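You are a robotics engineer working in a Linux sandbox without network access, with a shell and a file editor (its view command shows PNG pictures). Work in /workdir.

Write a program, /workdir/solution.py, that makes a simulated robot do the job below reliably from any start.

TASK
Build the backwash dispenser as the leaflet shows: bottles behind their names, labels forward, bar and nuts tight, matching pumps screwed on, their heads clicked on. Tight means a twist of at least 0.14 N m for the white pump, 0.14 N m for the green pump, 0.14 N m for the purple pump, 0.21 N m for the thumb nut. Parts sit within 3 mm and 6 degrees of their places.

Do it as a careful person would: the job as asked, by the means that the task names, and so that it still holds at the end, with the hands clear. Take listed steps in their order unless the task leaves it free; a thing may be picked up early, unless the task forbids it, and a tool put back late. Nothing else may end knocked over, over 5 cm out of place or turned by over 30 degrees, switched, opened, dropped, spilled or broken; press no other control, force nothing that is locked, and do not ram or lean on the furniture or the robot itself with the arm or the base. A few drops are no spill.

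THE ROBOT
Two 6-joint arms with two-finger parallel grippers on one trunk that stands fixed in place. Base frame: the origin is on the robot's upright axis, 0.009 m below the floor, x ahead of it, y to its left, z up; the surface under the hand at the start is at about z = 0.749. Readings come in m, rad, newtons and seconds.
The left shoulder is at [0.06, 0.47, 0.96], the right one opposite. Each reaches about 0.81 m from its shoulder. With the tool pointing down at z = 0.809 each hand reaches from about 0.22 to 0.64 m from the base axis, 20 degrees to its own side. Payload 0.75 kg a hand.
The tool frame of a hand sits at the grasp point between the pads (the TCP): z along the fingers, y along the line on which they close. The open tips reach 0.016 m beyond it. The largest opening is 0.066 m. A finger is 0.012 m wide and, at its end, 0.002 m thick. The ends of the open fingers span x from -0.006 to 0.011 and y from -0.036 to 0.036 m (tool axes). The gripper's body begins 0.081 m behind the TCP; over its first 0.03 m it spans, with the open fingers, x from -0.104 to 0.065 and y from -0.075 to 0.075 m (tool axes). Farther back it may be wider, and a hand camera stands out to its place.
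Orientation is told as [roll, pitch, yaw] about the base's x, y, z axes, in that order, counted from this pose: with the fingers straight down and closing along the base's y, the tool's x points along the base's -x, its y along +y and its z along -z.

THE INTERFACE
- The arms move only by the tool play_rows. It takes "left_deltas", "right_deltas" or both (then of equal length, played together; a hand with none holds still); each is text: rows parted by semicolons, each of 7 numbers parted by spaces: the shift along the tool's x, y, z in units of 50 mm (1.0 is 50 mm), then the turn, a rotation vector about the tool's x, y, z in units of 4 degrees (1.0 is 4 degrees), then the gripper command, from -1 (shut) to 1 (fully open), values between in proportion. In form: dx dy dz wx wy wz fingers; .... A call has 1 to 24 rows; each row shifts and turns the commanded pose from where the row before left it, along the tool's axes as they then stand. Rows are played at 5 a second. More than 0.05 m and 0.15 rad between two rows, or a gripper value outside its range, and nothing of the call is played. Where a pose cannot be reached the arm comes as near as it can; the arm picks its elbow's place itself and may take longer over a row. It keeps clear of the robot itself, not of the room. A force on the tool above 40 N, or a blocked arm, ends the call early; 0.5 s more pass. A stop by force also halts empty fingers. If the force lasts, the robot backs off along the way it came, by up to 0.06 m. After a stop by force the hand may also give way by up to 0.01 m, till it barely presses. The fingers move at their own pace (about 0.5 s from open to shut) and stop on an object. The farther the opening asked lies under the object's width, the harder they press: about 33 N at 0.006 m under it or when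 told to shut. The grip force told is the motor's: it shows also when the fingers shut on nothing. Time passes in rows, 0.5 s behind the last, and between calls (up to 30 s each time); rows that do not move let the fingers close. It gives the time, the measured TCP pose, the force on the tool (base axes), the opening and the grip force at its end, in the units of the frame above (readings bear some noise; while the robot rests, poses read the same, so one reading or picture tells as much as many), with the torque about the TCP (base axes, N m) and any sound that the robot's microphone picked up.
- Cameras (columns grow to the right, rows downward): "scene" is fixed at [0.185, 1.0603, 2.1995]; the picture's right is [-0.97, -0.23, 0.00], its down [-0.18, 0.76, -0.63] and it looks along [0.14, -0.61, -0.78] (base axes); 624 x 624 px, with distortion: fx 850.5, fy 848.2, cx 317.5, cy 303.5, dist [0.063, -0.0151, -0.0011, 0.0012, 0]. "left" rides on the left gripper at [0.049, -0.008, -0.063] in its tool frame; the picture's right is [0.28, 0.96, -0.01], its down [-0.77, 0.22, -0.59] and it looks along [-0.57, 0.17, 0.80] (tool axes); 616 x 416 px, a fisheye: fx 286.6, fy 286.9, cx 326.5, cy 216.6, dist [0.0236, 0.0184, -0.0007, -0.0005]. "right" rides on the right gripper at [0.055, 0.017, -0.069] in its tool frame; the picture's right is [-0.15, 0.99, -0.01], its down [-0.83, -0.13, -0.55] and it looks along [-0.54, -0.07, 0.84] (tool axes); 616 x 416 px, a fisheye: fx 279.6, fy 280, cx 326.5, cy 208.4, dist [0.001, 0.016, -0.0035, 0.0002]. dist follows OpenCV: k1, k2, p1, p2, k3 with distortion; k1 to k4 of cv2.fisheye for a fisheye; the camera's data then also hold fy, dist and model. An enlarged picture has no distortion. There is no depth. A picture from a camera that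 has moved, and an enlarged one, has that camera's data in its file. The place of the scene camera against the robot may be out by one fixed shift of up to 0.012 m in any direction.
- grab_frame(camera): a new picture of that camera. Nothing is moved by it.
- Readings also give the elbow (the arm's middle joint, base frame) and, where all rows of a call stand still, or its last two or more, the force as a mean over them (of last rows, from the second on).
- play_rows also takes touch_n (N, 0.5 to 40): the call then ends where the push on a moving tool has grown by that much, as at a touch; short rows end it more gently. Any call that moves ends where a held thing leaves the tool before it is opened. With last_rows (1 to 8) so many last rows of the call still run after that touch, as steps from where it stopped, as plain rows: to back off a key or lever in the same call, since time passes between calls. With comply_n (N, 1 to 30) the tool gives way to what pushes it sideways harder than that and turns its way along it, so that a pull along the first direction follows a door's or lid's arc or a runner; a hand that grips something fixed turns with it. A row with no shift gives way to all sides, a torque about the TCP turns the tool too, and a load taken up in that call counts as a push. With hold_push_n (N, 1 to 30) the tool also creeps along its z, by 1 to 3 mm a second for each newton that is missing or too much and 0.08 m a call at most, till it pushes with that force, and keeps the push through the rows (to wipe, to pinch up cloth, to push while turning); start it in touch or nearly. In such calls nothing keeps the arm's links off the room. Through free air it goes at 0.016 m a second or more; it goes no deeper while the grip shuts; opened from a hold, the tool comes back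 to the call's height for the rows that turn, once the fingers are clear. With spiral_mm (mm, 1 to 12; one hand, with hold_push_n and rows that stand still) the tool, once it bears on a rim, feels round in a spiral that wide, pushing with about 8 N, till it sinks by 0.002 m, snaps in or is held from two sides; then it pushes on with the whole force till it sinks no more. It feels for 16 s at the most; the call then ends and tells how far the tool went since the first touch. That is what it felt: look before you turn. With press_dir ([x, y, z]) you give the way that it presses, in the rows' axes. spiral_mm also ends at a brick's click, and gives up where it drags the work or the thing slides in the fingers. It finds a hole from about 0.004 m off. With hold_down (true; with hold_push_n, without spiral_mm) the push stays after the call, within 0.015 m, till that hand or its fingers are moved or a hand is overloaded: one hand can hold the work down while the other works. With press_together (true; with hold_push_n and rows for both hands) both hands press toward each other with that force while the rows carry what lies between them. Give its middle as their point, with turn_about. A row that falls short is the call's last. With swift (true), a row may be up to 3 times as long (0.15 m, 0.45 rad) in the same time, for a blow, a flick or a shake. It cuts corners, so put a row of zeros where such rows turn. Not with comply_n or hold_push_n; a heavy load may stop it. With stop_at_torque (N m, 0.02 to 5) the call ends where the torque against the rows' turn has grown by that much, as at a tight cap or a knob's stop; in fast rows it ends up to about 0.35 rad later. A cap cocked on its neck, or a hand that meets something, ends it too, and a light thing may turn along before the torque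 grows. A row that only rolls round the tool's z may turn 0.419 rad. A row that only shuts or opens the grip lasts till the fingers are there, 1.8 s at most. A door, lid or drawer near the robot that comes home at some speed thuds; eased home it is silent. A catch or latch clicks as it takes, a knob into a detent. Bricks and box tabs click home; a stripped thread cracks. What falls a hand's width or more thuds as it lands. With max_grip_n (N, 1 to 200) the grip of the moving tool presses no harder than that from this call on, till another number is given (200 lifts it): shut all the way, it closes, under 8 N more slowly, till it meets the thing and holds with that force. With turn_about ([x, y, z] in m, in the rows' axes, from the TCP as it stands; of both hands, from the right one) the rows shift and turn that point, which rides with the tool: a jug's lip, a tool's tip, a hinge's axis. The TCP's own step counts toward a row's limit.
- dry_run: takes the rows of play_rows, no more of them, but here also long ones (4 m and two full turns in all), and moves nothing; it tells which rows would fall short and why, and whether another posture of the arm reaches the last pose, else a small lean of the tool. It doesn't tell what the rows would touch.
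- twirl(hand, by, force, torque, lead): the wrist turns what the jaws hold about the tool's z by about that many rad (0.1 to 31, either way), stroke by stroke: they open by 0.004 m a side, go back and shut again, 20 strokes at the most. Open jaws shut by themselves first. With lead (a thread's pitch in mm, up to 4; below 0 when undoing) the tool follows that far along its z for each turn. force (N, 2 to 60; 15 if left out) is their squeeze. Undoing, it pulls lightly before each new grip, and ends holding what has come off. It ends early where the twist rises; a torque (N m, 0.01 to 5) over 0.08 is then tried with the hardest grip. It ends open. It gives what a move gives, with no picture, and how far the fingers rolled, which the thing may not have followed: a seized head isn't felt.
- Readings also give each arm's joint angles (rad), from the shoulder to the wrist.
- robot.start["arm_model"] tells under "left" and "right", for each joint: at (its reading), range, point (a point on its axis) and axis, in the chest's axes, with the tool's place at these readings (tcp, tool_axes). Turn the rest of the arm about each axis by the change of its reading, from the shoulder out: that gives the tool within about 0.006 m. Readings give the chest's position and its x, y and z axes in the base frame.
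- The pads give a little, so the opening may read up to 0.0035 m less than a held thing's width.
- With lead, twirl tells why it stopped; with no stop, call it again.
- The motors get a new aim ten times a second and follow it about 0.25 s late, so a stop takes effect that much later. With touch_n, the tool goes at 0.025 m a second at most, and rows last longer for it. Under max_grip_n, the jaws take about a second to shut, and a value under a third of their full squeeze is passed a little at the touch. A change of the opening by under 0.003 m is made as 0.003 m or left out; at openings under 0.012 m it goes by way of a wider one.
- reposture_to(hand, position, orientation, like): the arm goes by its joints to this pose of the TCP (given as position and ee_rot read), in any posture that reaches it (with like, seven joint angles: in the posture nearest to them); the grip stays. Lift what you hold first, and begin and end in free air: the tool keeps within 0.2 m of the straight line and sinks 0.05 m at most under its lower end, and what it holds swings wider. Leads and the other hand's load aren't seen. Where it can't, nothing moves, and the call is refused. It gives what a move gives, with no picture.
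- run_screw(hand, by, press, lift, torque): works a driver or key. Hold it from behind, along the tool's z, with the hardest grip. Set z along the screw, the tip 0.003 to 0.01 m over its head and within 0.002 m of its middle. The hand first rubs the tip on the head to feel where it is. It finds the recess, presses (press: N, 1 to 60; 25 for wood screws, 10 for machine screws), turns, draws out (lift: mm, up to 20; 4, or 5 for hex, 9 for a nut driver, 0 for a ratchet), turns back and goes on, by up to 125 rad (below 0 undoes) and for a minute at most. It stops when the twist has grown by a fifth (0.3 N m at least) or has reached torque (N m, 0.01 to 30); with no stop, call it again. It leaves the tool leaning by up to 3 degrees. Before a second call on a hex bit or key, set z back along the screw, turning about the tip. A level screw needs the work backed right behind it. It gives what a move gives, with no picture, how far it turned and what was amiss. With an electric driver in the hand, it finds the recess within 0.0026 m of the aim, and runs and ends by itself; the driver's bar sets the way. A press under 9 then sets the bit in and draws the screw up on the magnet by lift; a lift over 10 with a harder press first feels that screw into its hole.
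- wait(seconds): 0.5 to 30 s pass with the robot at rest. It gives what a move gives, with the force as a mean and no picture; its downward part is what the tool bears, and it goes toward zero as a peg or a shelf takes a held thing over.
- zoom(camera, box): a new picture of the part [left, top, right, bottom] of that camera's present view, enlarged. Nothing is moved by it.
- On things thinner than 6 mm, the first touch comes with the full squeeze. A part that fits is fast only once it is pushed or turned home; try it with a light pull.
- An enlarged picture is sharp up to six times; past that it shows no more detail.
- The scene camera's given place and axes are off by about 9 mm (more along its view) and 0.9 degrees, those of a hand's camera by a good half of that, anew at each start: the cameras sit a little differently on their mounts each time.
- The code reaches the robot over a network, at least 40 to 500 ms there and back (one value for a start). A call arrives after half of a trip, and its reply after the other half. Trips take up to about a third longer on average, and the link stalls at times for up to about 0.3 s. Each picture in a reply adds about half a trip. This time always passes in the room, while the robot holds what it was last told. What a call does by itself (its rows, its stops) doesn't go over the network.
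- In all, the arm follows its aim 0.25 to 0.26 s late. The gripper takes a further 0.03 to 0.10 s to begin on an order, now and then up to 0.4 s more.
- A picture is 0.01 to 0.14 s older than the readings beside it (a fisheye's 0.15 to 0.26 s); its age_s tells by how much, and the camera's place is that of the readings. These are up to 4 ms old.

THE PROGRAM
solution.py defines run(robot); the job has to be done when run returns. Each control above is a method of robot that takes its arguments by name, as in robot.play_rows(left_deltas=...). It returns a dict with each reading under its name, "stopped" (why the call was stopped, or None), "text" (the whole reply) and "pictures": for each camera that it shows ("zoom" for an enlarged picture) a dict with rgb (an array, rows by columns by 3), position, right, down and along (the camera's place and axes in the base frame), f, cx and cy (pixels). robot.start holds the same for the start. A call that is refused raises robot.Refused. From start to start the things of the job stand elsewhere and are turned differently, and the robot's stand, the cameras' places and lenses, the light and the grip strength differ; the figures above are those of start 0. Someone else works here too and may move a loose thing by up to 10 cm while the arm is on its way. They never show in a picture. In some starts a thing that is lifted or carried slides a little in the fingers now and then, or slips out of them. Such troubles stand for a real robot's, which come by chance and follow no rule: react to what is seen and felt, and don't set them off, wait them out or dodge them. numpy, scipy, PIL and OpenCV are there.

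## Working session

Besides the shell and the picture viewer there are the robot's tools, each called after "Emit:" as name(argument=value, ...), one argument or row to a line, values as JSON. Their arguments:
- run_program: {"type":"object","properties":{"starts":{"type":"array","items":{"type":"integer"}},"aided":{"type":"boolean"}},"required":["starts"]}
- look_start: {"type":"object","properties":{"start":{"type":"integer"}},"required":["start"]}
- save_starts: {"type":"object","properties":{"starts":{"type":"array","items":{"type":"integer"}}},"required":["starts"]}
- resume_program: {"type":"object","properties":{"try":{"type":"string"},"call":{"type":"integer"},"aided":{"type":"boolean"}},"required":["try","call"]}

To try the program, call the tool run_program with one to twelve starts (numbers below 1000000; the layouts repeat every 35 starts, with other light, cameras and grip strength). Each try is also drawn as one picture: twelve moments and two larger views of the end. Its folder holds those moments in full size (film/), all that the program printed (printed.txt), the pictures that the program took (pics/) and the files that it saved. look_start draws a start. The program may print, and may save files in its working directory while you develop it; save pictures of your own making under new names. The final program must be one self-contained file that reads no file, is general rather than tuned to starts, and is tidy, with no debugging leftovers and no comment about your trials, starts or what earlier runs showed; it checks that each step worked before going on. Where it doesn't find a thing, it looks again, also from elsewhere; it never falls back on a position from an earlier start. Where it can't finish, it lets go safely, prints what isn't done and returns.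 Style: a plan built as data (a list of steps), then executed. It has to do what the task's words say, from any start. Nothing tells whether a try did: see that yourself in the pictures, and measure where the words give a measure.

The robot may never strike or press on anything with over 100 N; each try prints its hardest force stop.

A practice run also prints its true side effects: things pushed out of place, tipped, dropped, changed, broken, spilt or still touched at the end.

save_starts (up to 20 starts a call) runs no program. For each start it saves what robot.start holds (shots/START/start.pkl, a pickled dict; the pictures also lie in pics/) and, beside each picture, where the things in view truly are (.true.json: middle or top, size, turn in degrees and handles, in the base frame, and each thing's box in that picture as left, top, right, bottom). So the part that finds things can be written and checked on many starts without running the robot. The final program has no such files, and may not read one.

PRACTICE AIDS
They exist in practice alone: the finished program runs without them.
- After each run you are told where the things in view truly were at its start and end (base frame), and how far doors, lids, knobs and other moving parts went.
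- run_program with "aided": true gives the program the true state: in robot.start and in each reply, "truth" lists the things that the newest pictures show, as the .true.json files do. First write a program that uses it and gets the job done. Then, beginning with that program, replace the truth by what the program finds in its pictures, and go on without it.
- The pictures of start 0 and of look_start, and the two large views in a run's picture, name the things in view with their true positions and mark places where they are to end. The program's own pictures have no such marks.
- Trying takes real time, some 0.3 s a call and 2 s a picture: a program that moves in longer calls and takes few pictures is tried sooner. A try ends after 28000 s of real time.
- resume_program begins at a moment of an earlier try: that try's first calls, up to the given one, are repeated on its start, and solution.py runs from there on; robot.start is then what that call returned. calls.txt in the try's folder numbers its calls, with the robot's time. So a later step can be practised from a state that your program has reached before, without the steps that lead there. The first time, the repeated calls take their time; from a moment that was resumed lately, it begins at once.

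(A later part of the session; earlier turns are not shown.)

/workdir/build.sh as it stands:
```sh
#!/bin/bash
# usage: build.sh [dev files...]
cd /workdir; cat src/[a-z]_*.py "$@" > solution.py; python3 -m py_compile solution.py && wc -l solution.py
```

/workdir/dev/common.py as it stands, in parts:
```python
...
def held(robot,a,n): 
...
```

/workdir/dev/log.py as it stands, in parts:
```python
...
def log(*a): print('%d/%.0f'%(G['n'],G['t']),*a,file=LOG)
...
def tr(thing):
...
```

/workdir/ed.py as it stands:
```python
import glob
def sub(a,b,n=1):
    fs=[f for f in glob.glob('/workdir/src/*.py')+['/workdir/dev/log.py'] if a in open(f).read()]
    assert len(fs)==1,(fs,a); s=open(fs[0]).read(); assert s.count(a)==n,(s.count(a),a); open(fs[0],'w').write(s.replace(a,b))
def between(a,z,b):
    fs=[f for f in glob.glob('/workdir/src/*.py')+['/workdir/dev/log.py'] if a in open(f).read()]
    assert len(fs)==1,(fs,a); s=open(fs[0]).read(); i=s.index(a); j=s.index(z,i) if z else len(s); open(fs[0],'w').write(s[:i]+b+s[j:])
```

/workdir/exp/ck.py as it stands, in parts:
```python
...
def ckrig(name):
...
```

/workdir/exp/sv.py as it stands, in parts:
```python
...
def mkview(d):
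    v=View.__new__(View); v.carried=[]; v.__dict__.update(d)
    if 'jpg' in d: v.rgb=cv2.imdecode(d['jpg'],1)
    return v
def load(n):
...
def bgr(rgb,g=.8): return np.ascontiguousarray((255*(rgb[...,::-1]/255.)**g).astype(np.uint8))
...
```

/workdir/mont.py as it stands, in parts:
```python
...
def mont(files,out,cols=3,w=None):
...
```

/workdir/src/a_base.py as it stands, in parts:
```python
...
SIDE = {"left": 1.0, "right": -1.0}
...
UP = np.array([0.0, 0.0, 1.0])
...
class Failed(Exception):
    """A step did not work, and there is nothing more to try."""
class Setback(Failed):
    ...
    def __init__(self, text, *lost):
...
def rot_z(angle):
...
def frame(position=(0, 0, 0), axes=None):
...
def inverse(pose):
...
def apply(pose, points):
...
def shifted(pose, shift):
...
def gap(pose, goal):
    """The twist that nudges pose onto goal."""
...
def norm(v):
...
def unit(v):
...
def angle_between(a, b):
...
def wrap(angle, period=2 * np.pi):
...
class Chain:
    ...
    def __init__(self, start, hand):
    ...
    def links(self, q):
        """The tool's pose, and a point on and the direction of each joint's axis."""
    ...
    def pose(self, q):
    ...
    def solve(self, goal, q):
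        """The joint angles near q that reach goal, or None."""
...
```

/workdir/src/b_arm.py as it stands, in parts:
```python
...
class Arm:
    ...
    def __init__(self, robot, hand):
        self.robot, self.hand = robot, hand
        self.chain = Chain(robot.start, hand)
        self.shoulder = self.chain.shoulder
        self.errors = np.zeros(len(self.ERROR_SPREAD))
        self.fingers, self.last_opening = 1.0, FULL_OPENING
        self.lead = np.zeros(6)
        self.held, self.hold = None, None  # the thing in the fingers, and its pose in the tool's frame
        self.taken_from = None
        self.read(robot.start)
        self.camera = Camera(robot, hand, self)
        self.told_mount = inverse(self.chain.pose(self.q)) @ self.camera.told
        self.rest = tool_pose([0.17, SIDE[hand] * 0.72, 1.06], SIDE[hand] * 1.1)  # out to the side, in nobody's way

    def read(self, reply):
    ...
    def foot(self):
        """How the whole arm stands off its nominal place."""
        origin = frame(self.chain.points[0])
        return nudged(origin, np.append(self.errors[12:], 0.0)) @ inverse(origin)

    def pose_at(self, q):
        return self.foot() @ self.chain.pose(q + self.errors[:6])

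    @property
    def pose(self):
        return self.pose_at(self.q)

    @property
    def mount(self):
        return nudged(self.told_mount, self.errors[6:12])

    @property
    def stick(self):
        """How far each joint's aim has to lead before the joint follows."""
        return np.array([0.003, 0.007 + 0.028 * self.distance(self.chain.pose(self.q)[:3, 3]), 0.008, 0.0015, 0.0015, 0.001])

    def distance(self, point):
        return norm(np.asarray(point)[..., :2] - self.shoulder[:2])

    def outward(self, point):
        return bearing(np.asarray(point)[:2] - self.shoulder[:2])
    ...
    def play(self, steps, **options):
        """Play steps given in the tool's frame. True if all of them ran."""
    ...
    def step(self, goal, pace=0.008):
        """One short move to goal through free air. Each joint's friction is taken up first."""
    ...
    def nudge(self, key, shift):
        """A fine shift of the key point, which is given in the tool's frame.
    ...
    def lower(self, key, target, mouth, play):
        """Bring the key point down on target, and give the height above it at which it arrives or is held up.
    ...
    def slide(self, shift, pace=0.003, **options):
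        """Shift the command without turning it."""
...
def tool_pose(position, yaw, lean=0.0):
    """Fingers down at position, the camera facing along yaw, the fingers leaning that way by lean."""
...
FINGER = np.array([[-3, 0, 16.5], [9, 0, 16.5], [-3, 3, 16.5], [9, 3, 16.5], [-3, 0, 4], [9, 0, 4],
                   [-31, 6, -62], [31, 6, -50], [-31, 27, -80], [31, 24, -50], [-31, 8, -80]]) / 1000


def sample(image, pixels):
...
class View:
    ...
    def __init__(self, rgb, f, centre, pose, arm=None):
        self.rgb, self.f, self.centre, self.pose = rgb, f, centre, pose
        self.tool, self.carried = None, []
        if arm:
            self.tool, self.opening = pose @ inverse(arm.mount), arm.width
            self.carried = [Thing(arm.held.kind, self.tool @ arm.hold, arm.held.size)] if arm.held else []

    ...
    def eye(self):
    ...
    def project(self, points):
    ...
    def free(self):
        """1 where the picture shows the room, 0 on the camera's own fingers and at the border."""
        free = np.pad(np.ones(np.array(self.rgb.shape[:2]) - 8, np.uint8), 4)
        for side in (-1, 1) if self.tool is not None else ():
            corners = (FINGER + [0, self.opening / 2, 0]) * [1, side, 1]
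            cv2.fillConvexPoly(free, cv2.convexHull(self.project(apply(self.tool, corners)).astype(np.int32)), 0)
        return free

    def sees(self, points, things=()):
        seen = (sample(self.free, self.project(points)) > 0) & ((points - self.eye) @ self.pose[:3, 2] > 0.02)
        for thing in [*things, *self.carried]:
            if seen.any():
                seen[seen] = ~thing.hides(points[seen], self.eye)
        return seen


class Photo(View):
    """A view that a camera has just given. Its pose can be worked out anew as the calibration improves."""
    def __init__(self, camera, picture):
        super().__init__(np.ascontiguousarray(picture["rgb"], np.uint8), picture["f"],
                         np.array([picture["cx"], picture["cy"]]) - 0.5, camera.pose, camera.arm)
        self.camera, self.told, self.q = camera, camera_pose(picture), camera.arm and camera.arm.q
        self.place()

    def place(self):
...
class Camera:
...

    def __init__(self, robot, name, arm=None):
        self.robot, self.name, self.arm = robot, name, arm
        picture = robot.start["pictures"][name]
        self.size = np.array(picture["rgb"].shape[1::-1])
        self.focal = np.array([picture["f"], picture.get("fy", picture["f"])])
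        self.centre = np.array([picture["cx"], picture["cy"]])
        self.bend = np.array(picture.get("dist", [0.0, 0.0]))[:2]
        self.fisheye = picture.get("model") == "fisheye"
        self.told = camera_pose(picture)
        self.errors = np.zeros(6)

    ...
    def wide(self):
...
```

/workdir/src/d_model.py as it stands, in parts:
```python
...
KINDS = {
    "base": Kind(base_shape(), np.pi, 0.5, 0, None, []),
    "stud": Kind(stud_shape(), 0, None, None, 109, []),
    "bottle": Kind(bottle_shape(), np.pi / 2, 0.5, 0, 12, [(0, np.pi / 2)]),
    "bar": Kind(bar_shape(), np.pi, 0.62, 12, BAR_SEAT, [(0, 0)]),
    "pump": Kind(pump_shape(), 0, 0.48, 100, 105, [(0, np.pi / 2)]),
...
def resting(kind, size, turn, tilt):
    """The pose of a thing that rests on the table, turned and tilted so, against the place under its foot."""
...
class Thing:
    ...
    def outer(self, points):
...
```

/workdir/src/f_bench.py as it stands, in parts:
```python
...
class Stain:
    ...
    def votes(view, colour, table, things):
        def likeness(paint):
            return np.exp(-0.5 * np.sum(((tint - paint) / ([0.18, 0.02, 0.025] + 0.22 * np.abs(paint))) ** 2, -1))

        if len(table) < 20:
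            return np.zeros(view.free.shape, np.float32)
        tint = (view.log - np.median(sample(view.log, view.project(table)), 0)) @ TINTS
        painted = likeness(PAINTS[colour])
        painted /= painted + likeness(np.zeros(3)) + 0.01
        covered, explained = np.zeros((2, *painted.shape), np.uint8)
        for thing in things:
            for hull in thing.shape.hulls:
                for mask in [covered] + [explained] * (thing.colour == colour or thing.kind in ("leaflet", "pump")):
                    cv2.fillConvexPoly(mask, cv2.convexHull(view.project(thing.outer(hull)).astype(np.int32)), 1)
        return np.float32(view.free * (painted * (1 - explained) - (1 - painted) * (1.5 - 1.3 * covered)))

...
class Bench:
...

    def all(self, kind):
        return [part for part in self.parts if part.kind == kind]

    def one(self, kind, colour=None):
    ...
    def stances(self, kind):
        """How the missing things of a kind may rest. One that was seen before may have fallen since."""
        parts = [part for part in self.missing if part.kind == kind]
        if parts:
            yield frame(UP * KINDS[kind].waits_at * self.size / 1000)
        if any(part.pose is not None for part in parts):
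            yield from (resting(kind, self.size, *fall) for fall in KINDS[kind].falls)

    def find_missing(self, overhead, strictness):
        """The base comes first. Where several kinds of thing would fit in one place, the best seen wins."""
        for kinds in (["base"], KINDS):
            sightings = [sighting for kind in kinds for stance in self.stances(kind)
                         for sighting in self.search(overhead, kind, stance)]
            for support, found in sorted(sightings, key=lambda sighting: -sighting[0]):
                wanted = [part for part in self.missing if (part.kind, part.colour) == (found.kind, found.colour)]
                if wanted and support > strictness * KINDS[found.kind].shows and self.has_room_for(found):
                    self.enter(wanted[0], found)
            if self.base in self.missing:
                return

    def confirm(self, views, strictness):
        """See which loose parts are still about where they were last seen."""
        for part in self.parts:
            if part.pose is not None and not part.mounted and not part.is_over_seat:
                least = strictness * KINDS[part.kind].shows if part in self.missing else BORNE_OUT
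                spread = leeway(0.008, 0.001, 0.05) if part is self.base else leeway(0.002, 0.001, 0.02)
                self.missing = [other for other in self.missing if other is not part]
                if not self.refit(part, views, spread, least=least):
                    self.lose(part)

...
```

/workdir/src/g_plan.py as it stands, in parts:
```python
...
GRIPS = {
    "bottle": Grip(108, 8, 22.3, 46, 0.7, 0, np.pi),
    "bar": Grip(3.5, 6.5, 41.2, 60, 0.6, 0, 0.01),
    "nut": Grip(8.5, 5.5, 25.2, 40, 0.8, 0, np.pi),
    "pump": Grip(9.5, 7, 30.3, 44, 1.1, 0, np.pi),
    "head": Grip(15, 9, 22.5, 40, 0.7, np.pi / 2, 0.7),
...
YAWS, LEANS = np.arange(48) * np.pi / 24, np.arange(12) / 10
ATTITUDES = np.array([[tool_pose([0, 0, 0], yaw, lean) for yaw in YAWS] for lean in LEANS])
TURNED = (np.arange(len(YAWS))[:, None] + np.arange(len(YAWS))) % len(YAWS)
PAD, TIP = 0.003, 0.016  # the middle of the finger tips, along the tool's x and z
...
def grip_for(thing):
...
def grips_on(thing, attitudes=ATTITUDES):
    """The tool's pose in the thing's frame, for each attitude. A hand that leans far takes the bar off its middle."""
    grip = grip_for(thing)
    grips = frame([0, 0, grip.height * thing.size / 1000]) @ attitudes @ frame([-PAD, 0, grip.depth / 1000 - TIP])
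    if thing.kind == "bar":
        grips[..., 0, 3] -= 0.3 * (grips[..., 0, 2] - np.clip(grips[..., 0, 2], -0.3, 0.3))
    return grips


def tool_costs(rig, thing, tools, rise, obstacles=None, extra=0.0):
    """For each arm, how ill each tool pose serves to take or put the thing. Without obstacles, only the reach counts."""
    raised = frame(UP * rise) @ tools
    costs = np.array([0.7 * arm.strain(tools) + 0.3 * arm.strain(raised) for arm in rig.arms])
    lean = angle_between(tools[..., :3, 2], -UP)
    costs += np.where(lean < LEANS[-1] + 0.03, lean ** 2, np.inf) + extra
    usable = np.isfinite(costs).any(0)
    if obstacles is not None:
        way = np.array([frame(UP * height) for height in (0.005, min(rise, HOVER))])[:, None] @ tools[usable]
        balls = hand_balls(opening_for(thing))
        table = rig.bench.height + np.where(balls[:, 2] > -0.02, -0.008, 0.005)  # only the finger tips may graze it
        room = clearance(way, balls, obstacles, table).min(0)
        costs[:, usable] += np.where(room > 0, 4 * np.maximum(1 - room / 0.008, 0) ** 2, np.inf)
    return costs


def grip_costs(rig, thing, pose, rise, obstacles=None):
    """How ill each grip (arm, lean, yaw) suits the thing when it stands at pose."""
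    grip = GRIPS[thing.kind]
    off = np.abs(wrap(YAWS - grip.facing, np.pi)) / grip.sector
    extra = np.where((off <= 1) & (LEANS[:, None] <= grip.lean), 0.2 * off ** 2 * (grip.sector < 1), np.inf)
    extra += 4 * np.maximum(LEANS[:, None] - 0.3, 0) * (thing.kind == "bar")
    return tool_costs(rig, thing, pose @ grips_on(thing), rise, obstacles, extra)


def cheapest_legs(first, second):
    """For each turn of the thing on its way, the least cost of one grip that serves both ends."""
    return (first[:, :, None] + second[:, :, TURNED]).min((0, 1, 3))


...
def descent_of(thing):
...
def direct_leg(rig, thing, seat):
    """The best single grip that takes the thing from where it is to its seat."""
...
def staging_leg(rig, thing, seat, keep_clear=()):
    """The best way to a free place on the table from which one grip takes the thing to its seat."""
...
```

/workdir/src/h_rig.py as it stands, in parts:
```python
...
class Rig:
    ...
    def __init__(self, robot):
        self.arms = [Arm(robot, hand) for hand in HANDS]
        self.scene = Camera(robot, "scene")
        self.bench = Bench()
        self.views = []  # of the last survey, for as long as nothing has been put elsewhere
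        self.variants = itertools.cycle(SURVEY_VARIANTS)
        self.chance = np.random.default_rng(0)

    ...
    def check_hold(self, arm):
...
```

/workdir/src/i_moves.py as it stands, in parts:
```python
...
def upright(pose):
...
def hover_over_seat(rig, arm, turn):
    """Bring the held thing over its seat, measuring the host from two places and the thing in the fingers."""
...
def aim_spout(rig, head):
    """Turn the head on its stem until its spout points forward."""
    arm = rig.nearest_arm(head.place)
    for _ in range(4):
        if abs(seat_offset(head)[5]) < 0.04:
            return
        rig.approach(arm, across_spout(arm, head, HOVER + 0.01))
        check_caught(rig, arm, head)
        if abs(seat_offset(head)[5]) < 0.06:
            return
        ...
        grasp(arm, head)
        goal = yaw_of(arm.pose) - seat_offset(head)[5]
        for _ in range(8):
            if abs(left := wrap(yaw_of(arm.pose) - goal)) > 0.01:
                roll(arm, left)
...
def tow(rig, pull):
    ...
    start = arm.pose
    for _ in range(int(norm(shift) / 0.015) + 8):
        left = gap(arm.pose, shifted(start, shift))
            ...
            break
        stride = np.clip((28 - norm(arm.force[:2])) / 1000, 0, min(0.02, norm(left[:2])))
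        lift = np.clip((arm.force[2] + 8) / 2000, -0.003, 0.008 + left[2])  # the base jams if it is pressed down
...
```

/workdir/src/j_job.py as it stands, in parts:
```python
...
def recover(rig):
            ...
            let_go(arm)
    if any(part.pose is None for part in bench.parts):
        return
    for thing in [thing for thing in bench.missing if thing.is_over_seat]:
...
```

View /workdir/v/a.jpg

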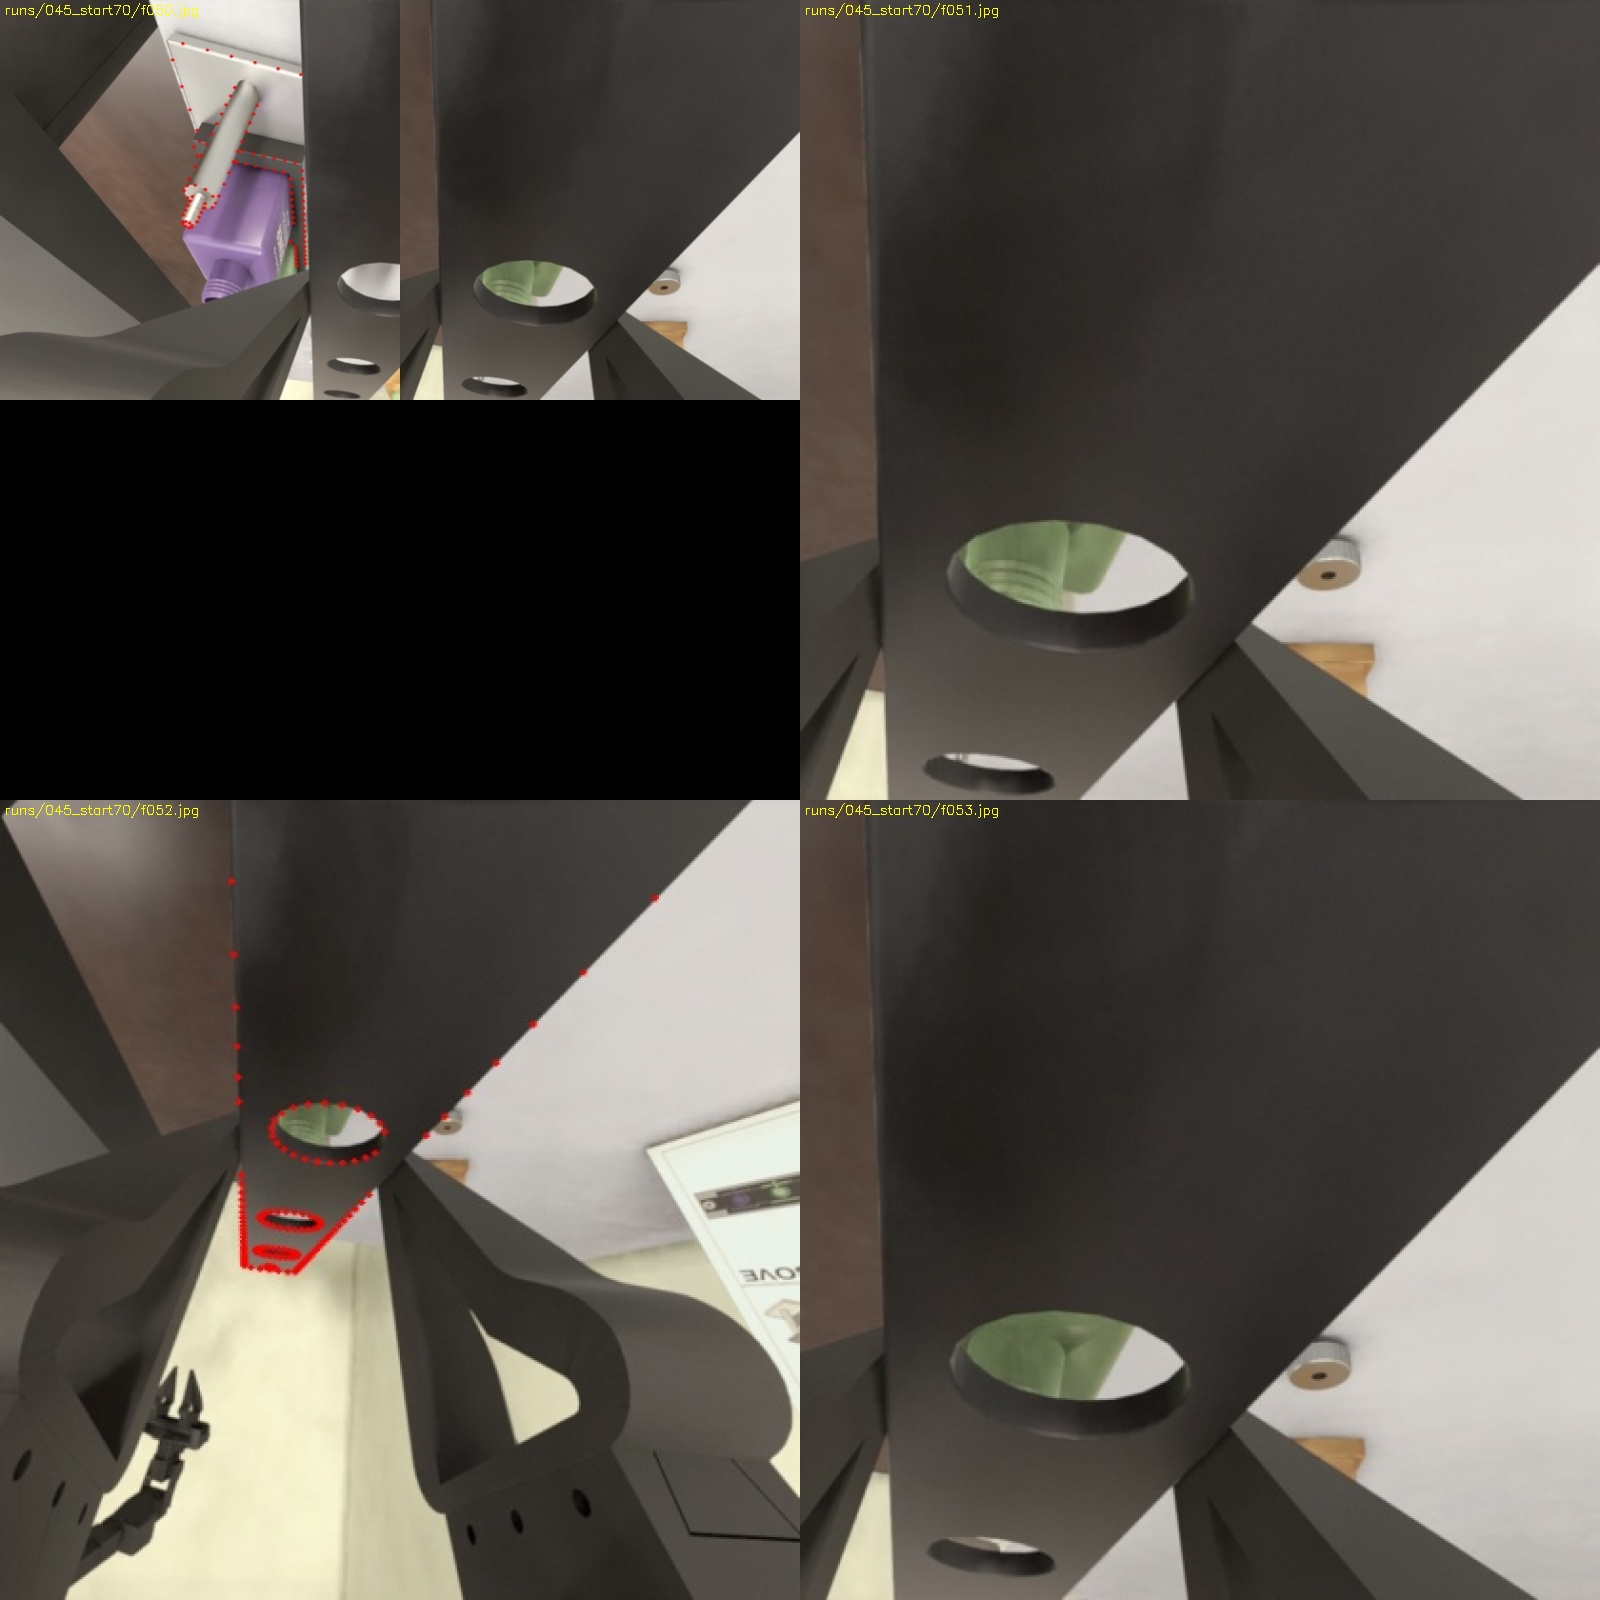

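```bash
cd /workdir && sed -n 1,95p src/a_base.py | grep -vE '^\s*$' | head -75; cat > /tmp/e.py <<'E'
from ed import *
# A: the robot hides part of the scene camera's view
sub('''    def distance(self, point):
        return norm(np.asarray(point)[..., :2] - self.shoulder[:2])
''','''    @property
    def hulls(self):
        """For the column, each link and the hand, points that span it."""
        joints = [self.shoulder - 0.1 * UP, *self.chain.links(self.q)[1][[1, 2, 4]], apply(self.pose, -0.03 * UP)]
        hand = apply(self.pose, CUBE * [0.09, 0.08, 0.045] + [-0.02, 0, -0.105])
        return [hand] + [np.vstack([a + 0.045 * CUBE, b + 0.045 * CUBE]) for a, b in zip(joints, joints[1:])]

    def distance(self, point):
        return norm(np.asarray(point)[..., :2] - self.shoulder[:2])
''')
sub('''        self.tool, self.carried = None, []
''','''        self.tool, self.carried, self.blinds = None, [], []
''')
between('''        """1 where the picture shows the room''','''    def sees(''','''        """1 where the picture shows the room, 0 on the robot itself and at the border."""
        free, blinds = np.pad(np.ones(np.array(self.rgb.shape[:2]) - 8, np.uint8), 4), self.blinds
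        if self.tool is not None:
            blinds = [apply(self.tool, (FINGER + [0, self.opening / 2, 0]) * [1, side, 1]) for side in (-1, 1)]
        for hull in blinds:
            self.fill(free, hull, 0)
        return free

    def fill(self, mask, hull, value):
        cv2.fillConvexPoly(mask, cv2.convexHull(self.project(hull).astype(np.int32)), value)

''')
sub('''camera.arm and camera.arm.q
''','''camera.arm and camera.arm.q
        self.blinds = [PLATE] + [hull for arm in camera.bystanders for hull in arm.hulls]
''')
sub('''    def __init__(self, robot, name, arm=None):
        self.robot, self.name, self.arm = robot, name, arm
''','''    def __init__(self, robot, name, arm=None, bystanders=()):
        """A camera that rides on an arm, or a fixed one in whose view the bystanding arms may be."""
        self.robot, self.name, self.arm, self.bystanders = robot, name, arm, bystanders
''')
sub('Camera(robot, "scene")','Camera(robot, "scene", bystanders=self.arms)')
sub('''[-31, 8, -80]]) / 1000
''','''[-31, 8, -80]]) / 1000
PLATE = CUBE * [0.245, 0.6, 0.015] + [-0.055, 0, 0.827]  # the one that the arms stand on
''')
sub('''STAR =''','''CUBE = np.array(list(itertools.product((-1, 1), repeat=3)))
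STAR =''')
sub("cv2.fillConvexPoly(mask, cv2.convexHull(view.project(thing.outer(hull)).astype(np.int32)), 1)","view.fill(mask, thing.outer(hull), 1)")
# B
sub("for _ in range(int(norm(shift) / 0.015) + 8):","for _ in range(int(norm(shift) / 0.008) + 10):")
sub("(28 - norm(arm.force[:2])) / 1000","(37 - norm(arm.force)) / 1600")
sub('''    for _ in range(8):
        pulls,''','''    for _ in range(14):
        pulls,''')
# C
between('''    """The tool's pose in the thing's frame, for each attitude. A hand''','''def tool_costs''','''    """The tool's pose in the thing's frame, for each attitude. The bar can also be taken off its middle."""
    grip = grip_for(thing)
    grips = frame([0, 0, grip.height * thing.size / 1000]) @ attitudes @ frame([-PAD, 0, grip.depth / 1000 - TIP])
    return np.vstack([frame([x, 0, 0]) @ grips[:7] for x in BAR_HOLDS]) if thing.kind == "bar" else grips


''')
between('''    grip = GRIPS[thing.kind]
    off =''','''def cheapest_legs''','''    grip, grips = GRIPS[thing.kind], grips_on(thing)
    off, lean = np.abs(wrap(YAWS - grip.facing, np.pi)) / grip.sector, angle_between(grips[..., :3, 2], -UP)
    extra = np.where((off <= 1) & (lean < grip.lean + 0.01), 0.2 * off ** 2 * (grip.sector < 1), np.inf)
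    if thing.kind == "bar":  # it droops if it is held far off its middle, and it is in the way of a hand that leans far
        along = grips[..., 0, 3]
        extra += (along / 0.06) ** 2 + np.where(-along * grips[..., 0, 2] < 0.25 * lean * (lean - 0.36), np.inf, 0)
    return tool_costs(rig, thing, pose @ grips, rise, obstacles, extra)


''')
sub('''TURNED = (''','''BAR_HOLDS = np.arange(-3, 4) * 0.025
TURNED = (''')
# D
between('''        """How the missing things of a kind may rest.''','''    def find_missing''','''        """How the missing things of a kind may rest. Once all have been seen, one may have fallen since."""
        if any(part.kind == kind for part in self.missing):
            yield frame(UP * KINDS[kind].waits_at * self.size / 1000)
            yield from (resting(kind, self.size, *fall) for fall in KINDS[kind].falls if self.is_known)

''')
sub('''    def all(self, kind):''','''    @property
    def is_known(self):
        return all(part.pose is not None for part in self.parts)

    def all(self, kind):''')
sub("    if any(part.pose is None for part in bench.parts):\n","    if not bench.is_known:\n")
sub('''        """See which loose parts are still about where they were last seen."""
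        for part in self.parts:
''','''        """See which loose parts are still about where they were last seen. A laxer look is for missing ones only."""
        for part in self.parts if strictness == 1 else list(self.missing):
''')
E
PYTHONPATH=. python3 /tmp/e.py; sed -i 's/v.carried=\[\];/v.carried=[]; v.blinds=[];/' exp/sv.py
```

```text
"""Build the backwash dispenser: bottles, locking bar, thumb nuts, pumps and pump heads."""
import contextlib
import itertools
from collections import namedtuple
from functools import cached_property
import cv2
import numpy as np
import scipy.sparse as sparse
from scipy import fft, ndimage
from scipy.sparse.csgraph import connected_components
from scipy.spatial.transform import Rotation
cv2.setNumThreads(1)
HANDS = ("left", "right")
SIDE = {"left": 1.0, "right": -1.0}
JOINTS = [0, 1, 3, 4, 5, 6]  # the six real joints among the seven readings
UP = np.array([0.0, 0.0, 1.0])
DOWN = np.diag([-1.0, 1.0, -1.0])  # tool axes with the fingers straight down
STAR = np.vstack([np.eye(3), -np.eye(3)])
FULL_OPENING = 0.066
WRIST = 0.2  # from the grasp point back to the middle of the wrist
class Failed(Exception):
    """A step did not work, and there is nothing more to try."""
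class Setback(Failed):
    """Something went wrong that another try may put right, once the lost things have been found again."""
    def __init__(self, text, *lost):
        super().__init__(text)
        self.lost = lost
# ---------------------------------------------------------------- geometry
def rot(vector):
    return cv2.Rodrigues(np.array(vector, float))[0]
def rotvec(matrix):
    return Rotation.from_matrix(matrix).as_rotvec()
def rot_z(angle):
    c, s = np.cos(angle), np.sin(angle)
    return np.array([[c, -s, 0.0], [s, c, 0.0], [0.0, 0.0, 1.0]])
def frame(position=(0, 0, 0), axes=None):
    pose = np.eye(4)
    pose[:3, 3] = position
    if axes is not None:
        pose[:3, :3] = axes
    return pose
def inverse(pose):
    return frame(-pose[:3, :3].T @ pose[:3, 3], pose[:3, :3].T)
def apply(pose, points):
    return np.asarray(points) @ pose[:3, :3].T + pose[:3, 3]
def carried(poses, points):
    """The points as each of many poses places them."""
    return poses[..., None, :3, 3] + points @ np.swapaxes(poses[..., :3, :3], -1, -2)
def shifted(pose, shift):
    return frame(pose[:3, 3] + shift, pose[:3, :3])
def nudged(pose, twist):
    """The pose shifted and turned about its own origin, in the outer axes."""
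    return frame(pose[:3, 3] + twist[:3], rot(twist[3:]) @ pose[:3, :3])
def gap(pose, goal):
    """The twist that nudges pose onto goal."""
    return np.concatenate([goal[:3, 3] - pose[:3, 3], rotvec(goal[:3, :3] @ pose[:3, :3].T)])
def norm(v):
    return np.linalg.norm(v, axis=-1)
def unit(v):
    v = np.asarray(v, float)
    return v / np.maximum(norm(v), 1e-12)[..., None]
```

```bash
cd /workdir && cat > /tmp/e.py <<'E'
from ed import *
between('''    if thing.kind == "bar":  # it droops''','''    return tool_costs(rig, thing, pose @ grips''','''    if thing.kind == "bar":
        extra += (grips[..., 0, 3] / 0.06) ** 2 + 2 * np.maximum(lean - 0.3, 0)
''')
E
PYTHONPATH=. python3 /tmp/e.py; cat > /tmp/t.py <<'E'
exec(open('/workdir/exp/ck.py').read())
import json
f=max(glob.glob('/workdir/cache/ck/77_*.pkl'),key=lambda f:float(f.split('_')[-1][:-4])); rig=ckrig(f.split('/')[-1][:-4]); B=rig.bench; bar=B.one('bar')
t=time.time(); L=direct_leg(rig,bar,bar.seat); print(L.cost,L.grip[:3,3]*1e3,L.grip[:3,2],time.time()-t); L=staging_leg(rig,bar,bar.seat);print(L.cost,time.time()-t)
for a in rig.arms: a.q=a.solve(a.rest)
ims=[]
for s in (74,76,77,79):
    f=sorted(glob.glob('runs/045_start%d/pics/*scene.json'%s),key=lambda f:int(f.split('/')[-1].split('_')[0]))[-1]; p=json.load(open(f)); p['rgb']=cv2.imread(f[:-4]+'png')[...,::-1]; rig.scene.errors*=0
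    v=Photo(rig.scene,p); im=bgr(v.rgb); im[v.free==0,1]+=40; ims.append(im)
mont(ims,'v/a.jpg',4,360)
E
python3 /tmp/t.py
```

```text
3.2137668524590532 [-53.    0.   13.1] [ 0.  0. -1.] 0.025191307067871094
3.912863855916801 1.4144842624664307
```

View /workdir/v/a.jpg

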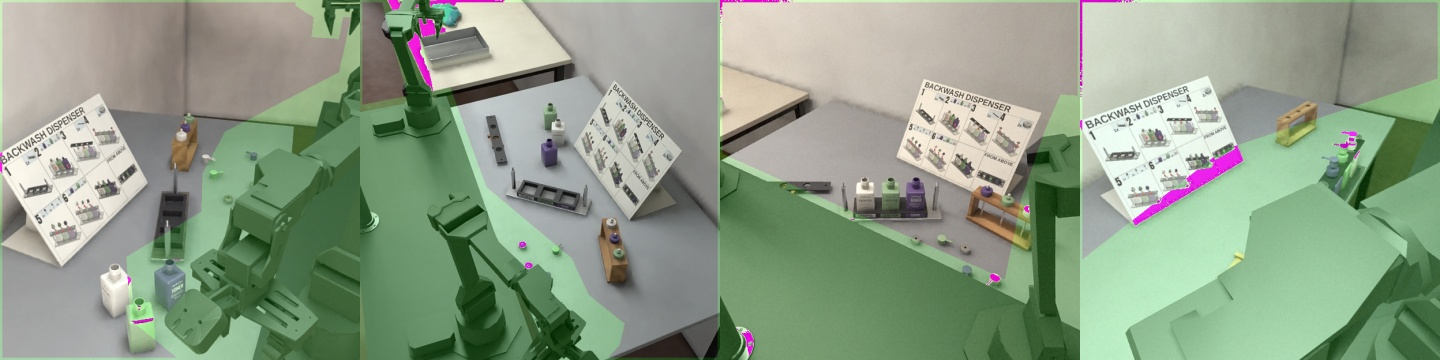

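```bash
cd /workdir && cat > /tmp/e.py <<'E'
from ed import *
sub('''        return [hand] + [np.vstack([a + 0.045 * CUBE, b + 0.045 * CUBE]) for a, b in zip(joints, joints[1:])]''','''        ball = 0.05 * unit(np.vstack([CUBE, STAR]))
        return [hand] + [np.vstack([a + ball, b + ball]) for a, b in zip(joints, joints[1:])]''')
sub("tool_pose([0.17, SIDE[hand] * 0.72, 1.06], SIDE[hand] * 1.1)  # out to the side, in nobody's way","tool_pose([-0.05, SIDE[hand] * 0.71, 1.06], SIDE[hand] * 2.0)  # in nobody's way")
E
PYTHONPATH=. python3 /tmp/e.py; grep -n "STEP 7" runs/045_start{69,70}/log.txt; cat > dev/stir.py <<'E'

def stir_star(arm,key,r=.008):
    ax=upright(arm.pose)[:3,:3]; o=[]
    for d in ([0,1,0],[0,-2,0],[0,1,0],[1,0,0],[-2,0,0],[1,0,0]):
        arm.slide(ax@d*r,pace=.002); o.append(np.int_(arm.force))
    log('   star',*o)
def stir_spiral(arm,key):
    arm.play([np.eye(4)]*4,hold_push_n=8,spiral_mm=5,press_dir=[float(x) for x in -arm.pose[2,:3]])
def insert(rig,arm,turn):
    thing,host,(_,mouth,caught,loose)=arm.held,arm.held.host,descent_of(arm.held); aim=-.001
    for off,yaw,f in [((2.5,0),0,stir_spiral),((0,0),.016,stir_star),((0,0),.016,stir_spiral),((-2.5,0),0,stir_star),((0,2),0,stir_spiral),((1.5,1.5),-.01,stir_star)]:
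        hover_over_seat(rig,arm,turn)
        seat=shifted(thing.seat@turn,upright(arm.pose)[:3,:2]@off/1000)@frame(axes=rot_z(yaw)); key=arm.hold[:3,3]
        arm.step(shifted(seat@inverse(arm.hold),UP*(mouth+.017)))
        def st(w): arm.camera.wide(); log('>>',w,gap(thing.seat@turn,arm.pose@arm.hold)*1e3,'F',arm.force,'M',arm.reply[arm.hand+'_wrist_torque'],tr(thing))
        log('>> TRY',off,yaw,f.__name__)
        h=aim+arm.lower(key,seat[:3,3]+UP*aim,mouth-aim,.0005); st('down')
        for k in range(2):
            if h>caught:
                f(arm,key); st('stirred'); h=aim+arm.lower(key,np.append(apply(arm.pose,key)[:2],seat[2,3]+aim),mouth-aim,.0005); st('down')
        for k in range(30):
            e=thing.seat[:3,3]-apply(arm.pose,key)
            if -e[2]>.045: break
            arm.nudge(key,np.append(.8*e[:2],.003))
        st('up'); rig.check_hold(arm)
    raise Failed('enough')
def withdraw(*a): pass
E
./build.sh dev/log.py dev/stir.py
```

```text
runs/045_start69/log.txt:123:412/680 STEP 7 lay the locking bar on cpu39
runs/045_start70/log.txt:138:456/594 STEP 7 lay the locking bar on cpu35
runs/045_start70/log.txt:163:546/691 STEP 7 lay the locking bar on cpu37
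2623 solution.py
```

Emit:
resume_program(
  try="045_start69",
  call=412,
  aided=true,
)

```text
start 69: the program ran to its end; ended at 1846 s after 766 calls; force stops 0; side effects: bw bar is still touched; picture: runs/046_start69/film.png
truly, at the start (base frame, m): dispenser base middle [0.493, -0.002, 0.792], turned -96.0 degrees; white shampoo bottle middle [0.562, 0.223, 0.791], turned 65.0 degrees; green conditioner bottle middle [0.596, 0.327, 0.791], turned 103.0 degrees; purple toner bottle middle [0.552, 0.423, 0.791], turned -69.0 degrees; locking bar middle [0.419, 0.19, 0.747], turned 84.0 degrees; white pump middle [0.556, -0.296, 0.807], turned -177.0 degrees; white pump head middle [0.449, -0.28, 0.743], turned -85.0 degrees; green pump middle [0.612, -0.406, 0.807], turned 6.0 degrees; green pump head middle [0.449, -0.223, 0.743], turned -101.0 degrees; purple pump middle [0.584, -0.351, 0.807], turned 17.0 degrees; purple pump head middle [0.332, -0.348, 0.743], turned -159.0 degrees; thumb nut middle [0.346, -0.158, 0.74], turned -63.0 degrees; thumb nut middle [0.285, -0.287, 0.74], turned -104.0 degrees; bar rest middle [0.417, 0.188, 0.738], turned -103.0 degrees; pump stand middle [0.584, -0.351, 0.782], turned -63.0 degrees
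truly, at the end (base frame, m): dispenser base middle [0.338, -0.007, 0.792], turned -88.0 degrees; white shampoo bottle middle [0.336, 0.067, 0.803], turned -88.0 degrees; green conditioner bottle middle [0.338, -0.007, 0.803], turned -89.0 degrees; purple toner bottle middle [0.34, -0.082, 0.803], turned -89.0 degrees; locking bar middle [0.377, 0.025, 0.903], turned 92.0 degrees; white pump middle [0.556, -0.296, 0.807], turned -177.0 degrees; white pump head middle [0.449, -0.28, 0.743], turned -85.0 degrees; green pump middle [0.612, -0.406, 0.807], turned 6.0 degrees; green pump head middle [0.449, -0.223, 0.743], turned -101.0 degrees; purple pump middle [0.584, -0.351, 0.807], turned 17.0 degrees; purple pump head middle [0.332, -0.348, 0.743], turned -159.0 degrees; thumb nut middle [0.379, -0.27, 0.74], turned -77.0 degrees; thumb nut middle [0.285, -0.287, 0.74], turned -104.0 degrees; bar rest middle [0.417, 0.188, 0.738], turned -103.0 degrees; leaflet middle [0.748, 0.09, 0.86], turned -103.0 degrees
While trying to lay the locking bar on: the fingers missed the bar.
While trying to lay the locking bar on: the bar doesn't lie in the fingers as it should.
While trying to lay the locking bar on: the bar doesn't lie in the fingers as it should.
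While trying to lay the locking bar on: the fingers missed the bar.
While trying to lay the locking bar on: the fingers missed the bar.
While trying to lay the locking bar on: the bar doesn't lie in the fingers as it should.
While trying to lay the locking bar on: the bar doesn't lie in the fingers as it should.
While trying to lay the locking bar on: the base is not where it was.
Stopped: too many tries went wrong. Not done: lay the locking bar on; screw thumb nut 1 tight; screw thumb nut 2 tight; screw the white pump tight; screw the green pump tight; screw the purple pump tight; click the white head on; click the green head on; click the purple head on
```

```bash
cd /workdir && W=230 N=70 ./lg 046 69 0 2000 '>>|!!|MOVED|EXC|star|Error'
```

```text
438 EXC Setback the fingers missed the bar
500 >> TRY (2.5, 0) 0 stir_spiral
514 >> down [0.2 2. 26.3 -19.4 -10.7 10.2] F [6.8 -13.7 5.4] M [0.27, 0.1, -0.04] T[341 -23 864] y93 t1
515 !! the left tool went since the first touch: [0.0038, -0.0017, -0.0167] | stopped in row 4 (left hand): it sank and bears again, or is held from two sides
517 >> stirred [3.8 -0.8 9.2 -37.3 -14.2 17.6] F [-3.6 5.9 0.4] M [-0.16, -0.11, -0.02] T[345 -26 847] y94 t4
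520 >> down [4.2 -0.9 9. -39.4 -15.5 19.2] F [2.2 -3. 10.1] M [0.39, 0.3, 0.01] T[345 -26 847] y94 t4
521 !! the left tool went since the first touch: [-0.0029, 0.0019, -0.0116] | stopped in row 4 (left hand): it sank and bears again, or is held from two sides
523 >> stirred [2. 0.1 -3.4 -78.5 -23.2 -5.4] F [-0.7 1.2 2.3] M [-0.1, -0.07, 0.01] T[343 -24 838] y93 t1
524 >> down [2. 0.1 -3.4 -78.5 -23.2 -5.4] F [-0.7 1.2 2.3] M [-0.1, -0.07, 0.01] T[343 -24 838] y93 t1
548 >> up [10. 9.3 47.5 -50.9 3. -19.4] F [-1.5 1.9 -6.2] M [-0.19, 0.0, 0.07] T[351 -16 894] y92 t15
549 EXC Setback the bar doesn't lie in the fingers as it should
600 >> TRY (2.5, 0) 0 stir_spiral
616 >> down [-0. 1.6 26.2 -27.8 -11.7 5.7] F [5.9 -12.7 6.7] M [0.25, 0.07, 0.03] T[339 -20 864] y93 t1
617 !! the left tool went since the first touch: [0.0042, -0.0016, -0.0166] | stopped in row 4 (left hand): it sank and bears again, or is held from two sides
619 >> stirred [4.4 -0.7 9.1 -51.2 -19.3 15.3] F [-1.9 4.1 2.8] M [-0.12, -0.07, 0.01] T[344 -22 847] y93 t5
622 >> down [4.7 -0.9 9.1 -54.2 -21.2 16.1] F [1.3 -0.6 12.] M [0.41, 0.21, 0.0] T[344 -22 847] y93 t5
623 !! the left tool went since the first touch: [-0.0041, 0.0008, -0.0122] | stopped in row 4 (left hand): it sank and bears again, or is held from two sides
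625 >> stirred [1.6 -1.1 -4.3 -106.4 -54.8 6.5] F [-0.5 0.5 3.2] M [-0.06, -0.04, -0.03] T[340 -22 838] y92 t3
626 >> down [1.6 -1.1 -4.3 -106.4 -54.8 6.5] F [-0.5 0.5 3.2] M [-0.06, -0.04, -0.03] T[340 -22 838] y92 t3
649 >> up [4.5 2.8 47.1 -83.1 -32.9 -6.] F [-2.2 3.5 -5.5] M [-0.18, -0.03, 0.01] T[343 -19 894] y93 t13
650 EXC Setback the bar doesn't lie in the fingers as it should
688 EXC Setback the fingers missed the bar
737 EXC Setback the fingers missed the bar
801 >> TRY (2.5, 0) 0 stir_spiral
817 >> down [0.3 2.1 27.3 -36.2 -24.9 12.5] F [4.5 -9.6 8.1] M [0.27, 0.13, -0.02] T[339 -15 864] y93 t2
818 !! the left tool went since the first touch: [0.0024, -0.0016, -0.0105] | stopped in row 4 (left hand): it sank and bears again, or is held from two sides
820 >> stirred [2.8 0.1 17. -48.2 -21.8 13.7] F [-1.9 3.3 2.2] M [-0.13, -0.07, -0.07] T[342 -17 854] y93 t7
823 >> down [3.2 -0.1 16.8 -55. -25.8 15.7] F [0.5 0.2 13.8] M [0.41, 0.29, -0.04] T[342 -17 854] y93 t7
824 !! the left tool went since the first touch: [0.0039, -0.0009, -0.0078] | stopped in row 4 (left hand): it sank and bears again, or is held from two sides
826 >> stirred [6.9 -0.9 8.8 -54.3 -23.7 33.6] F [-0.9 2.1 2.8] M [-0.12, -0.11, 0.03] T[346 -18 847] y94 t4
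830 >> down [7.4 -1. 8.9 -57.3 -24.2 36.3] F [0.7 1.7 13.] M [0.43, 0.32, -0.01] T[346 -18 847] y94 t4
845 MOVED purple toner bottle [-5. 0. -2.] yaw 0.0 tilt 0 since 830
845 >> up [0.3 0.4 47. -25.1 -2.2 22.] F [-0.1 3.1 -7.2] M [-0.16, -0.13, -0.05] T[339 -17 885] y92 t6
859 >> TRY (0, 0) 0.016 stir_star
875 >> down [0.5 -0.5 25.7 -28.3 -22.4 18.7] F [6. -10.2 8.3] M [0.26, 0.18, -0.02] T[339 -18 864] y93 t2
881 star [7 -10 7] [-7 12 0] [4 -7 3] [6 -13 5] [-7 13 -1] [5 -12 4]
882 >> stirred [-2.6 -0.6 20.5 -23.7 -21.7 13.7] F [5.4 -12.7 4.] M [0.26, 0.05, -0.09] T[336 -18 859] y93 t5
887 >> down [-2.2 -1.6 16.8 -40.4 -33.3 10.5] F [4.2 -9.5 12.] M [0.26, 0.12, -0.18] T[336 -19 855] y94 t7
893 star [9 -14 9] [-8 9 3] [4 -11 10] [10 -25 6] [-9 16 6] [3 -12 10]
894 >> stirred [-2.2 -2.4 16.1 -45.3 -35.3 10.6] F [3.2 -12.5 10.6] M [0.24, 0.02, -0.19] T[336 -20 855] y94 t7
895 >> down [-2.2 -2.4 16.1 -45.3 -35.3 10.6] F [3.2 -12.5 10.6] M [0.24, 0.02, -0.19] T[336 -20 855] y94 t7
916 MOVED dispenser base [0. 6. 0.] yaw 0.0 tilt 0 since 895
916 MOVED white shampoo bottle [-1. 6. 0.] yaw 0.0 tilt 0 since 895
916 MOVED green conditioner bottle [1. 5. 0.] yaw 0.0 tilt 0 since 895
916 MOVED purple toner bottle [0. 5. 0.] yaw 0.0 tilt 0 since 895
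916 >> up [-0. 0.5 46.8 -16.9 2.2 -5.6] F [-2.8 -7.4 -9.4] M [-0.34, -0.11, 0.0] T[339 -17 885] y93 t15
917 EXC Setback the bar doesn't lie in the fingers as it should
972 >> TRY (2.5, 0) 0 stir_spiral
990 >> down [0.3 2. 27.6 -32.4 -15.7 17.] F [7. -9.5 8.1] M [0.28, 0.16, -0.01] T[338 -10 864] y93 t2
991 !! the left tool went since the first touch: [0.0023, -0.0027, -0.0271] | stopped in row 4 (left hand): it sank and bears again, or is held from two sides
993 >> stirred [2.5 -1.3 0.6 -43.2 -22.4 9.4] F [0.4 -0.2 3.] M [-0.04, -0.03, -0.05] T[340 -13 838] y92 t1
996 >> down [2.8 -1.9 0.6 -48.6 -22.2 8.6] F [0.4 -3. 11.4] M [0.39, 0.28, -0.01] T[340 -13 838] y92 t1
1019 MOVED dispenser base [-1. 5. 0.] yaw 0.0 tilt 0 since 996
1019 MOVED white shampoo bottle [0. 5. 0.] yaw 0.0 tilt 0 since 996
1019 MOVED green conditioner bottle [-1. 5. 0.] yaw 0.0 tilt 0 since 996
1019 MOVED purple toner bottle [-2. 5. 0.] yaw -1.0 tilt 0 since 996
1019 >> up [0.9 0.5 48.2 -34.4 7.6 -20.] F [-0.9 -8.9 -8.7] M [-0.31, -0.02, -0.09] T[339 -12 884] y91 t15
1020 EXC Setback the bar doesn't lie in the fingers as it should
1070 >> TRY (2.5, 0) 0 stir_spiral
1088 >> down [0.7 2.1 27.3 -29.4 -15.8 12.1] F [7.7 -12.3 6.3] M [0.21, 0.14, -0.03] T[339 -4 864] y92 t2
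1089 !! the left tool went since the first touch: [0.0108, 0.0035, -0.0015]
1090 MOVED white shampoo bottle [5. 2. 2.] yaw 0.0 tilt 5 since 1088
1090 MOVED green conditioner bottle [6. 3. 3.] yaw 0.0 tilt 8 since 1088
1090 >> stirred [12. 4.6 26. -61. -34.1 28.7] F [1.2 -1.7 9.8] M [-0.13, -0.08, -0.03] T[350 -1 865] y93 t4
1092 >> down [12.1 4. 25.7 -62.8 -34.9 31.1] F [1.4 -1.2 11.4] M [0.08, -0.01, 0.0] T[350 -2 864] y93 t4
1093 !! the left tool went since the first touch: [-0.0091, 0.003, -0.0055]
1094 MOVED green conditioner bottle [-6. 1. -2.] yaw 0.0 tilt 4 since 1092
1094 >> stirred [2.6 7.1 20.2 -56. -22.7 43.1] F [-0.5 0.1 10.4] M [-0.03, -0.04, 0.08] T[341 2 861] y93 t3
1095 >> down [2.6 7.1 20.2 -56. -22.7 43.1] F [-0.5 0.1 10.4] M [-0.03, -0.04, 0.08] T[341 2 861] y93 t3
1111 >> up [-0.3 -0.1 46.2 -3.8 5.1 28.3] F [-2.3 3.8 -5.8] M [-0.16, -0.13, 0.0] T[338 -6 887] y92 t2
```

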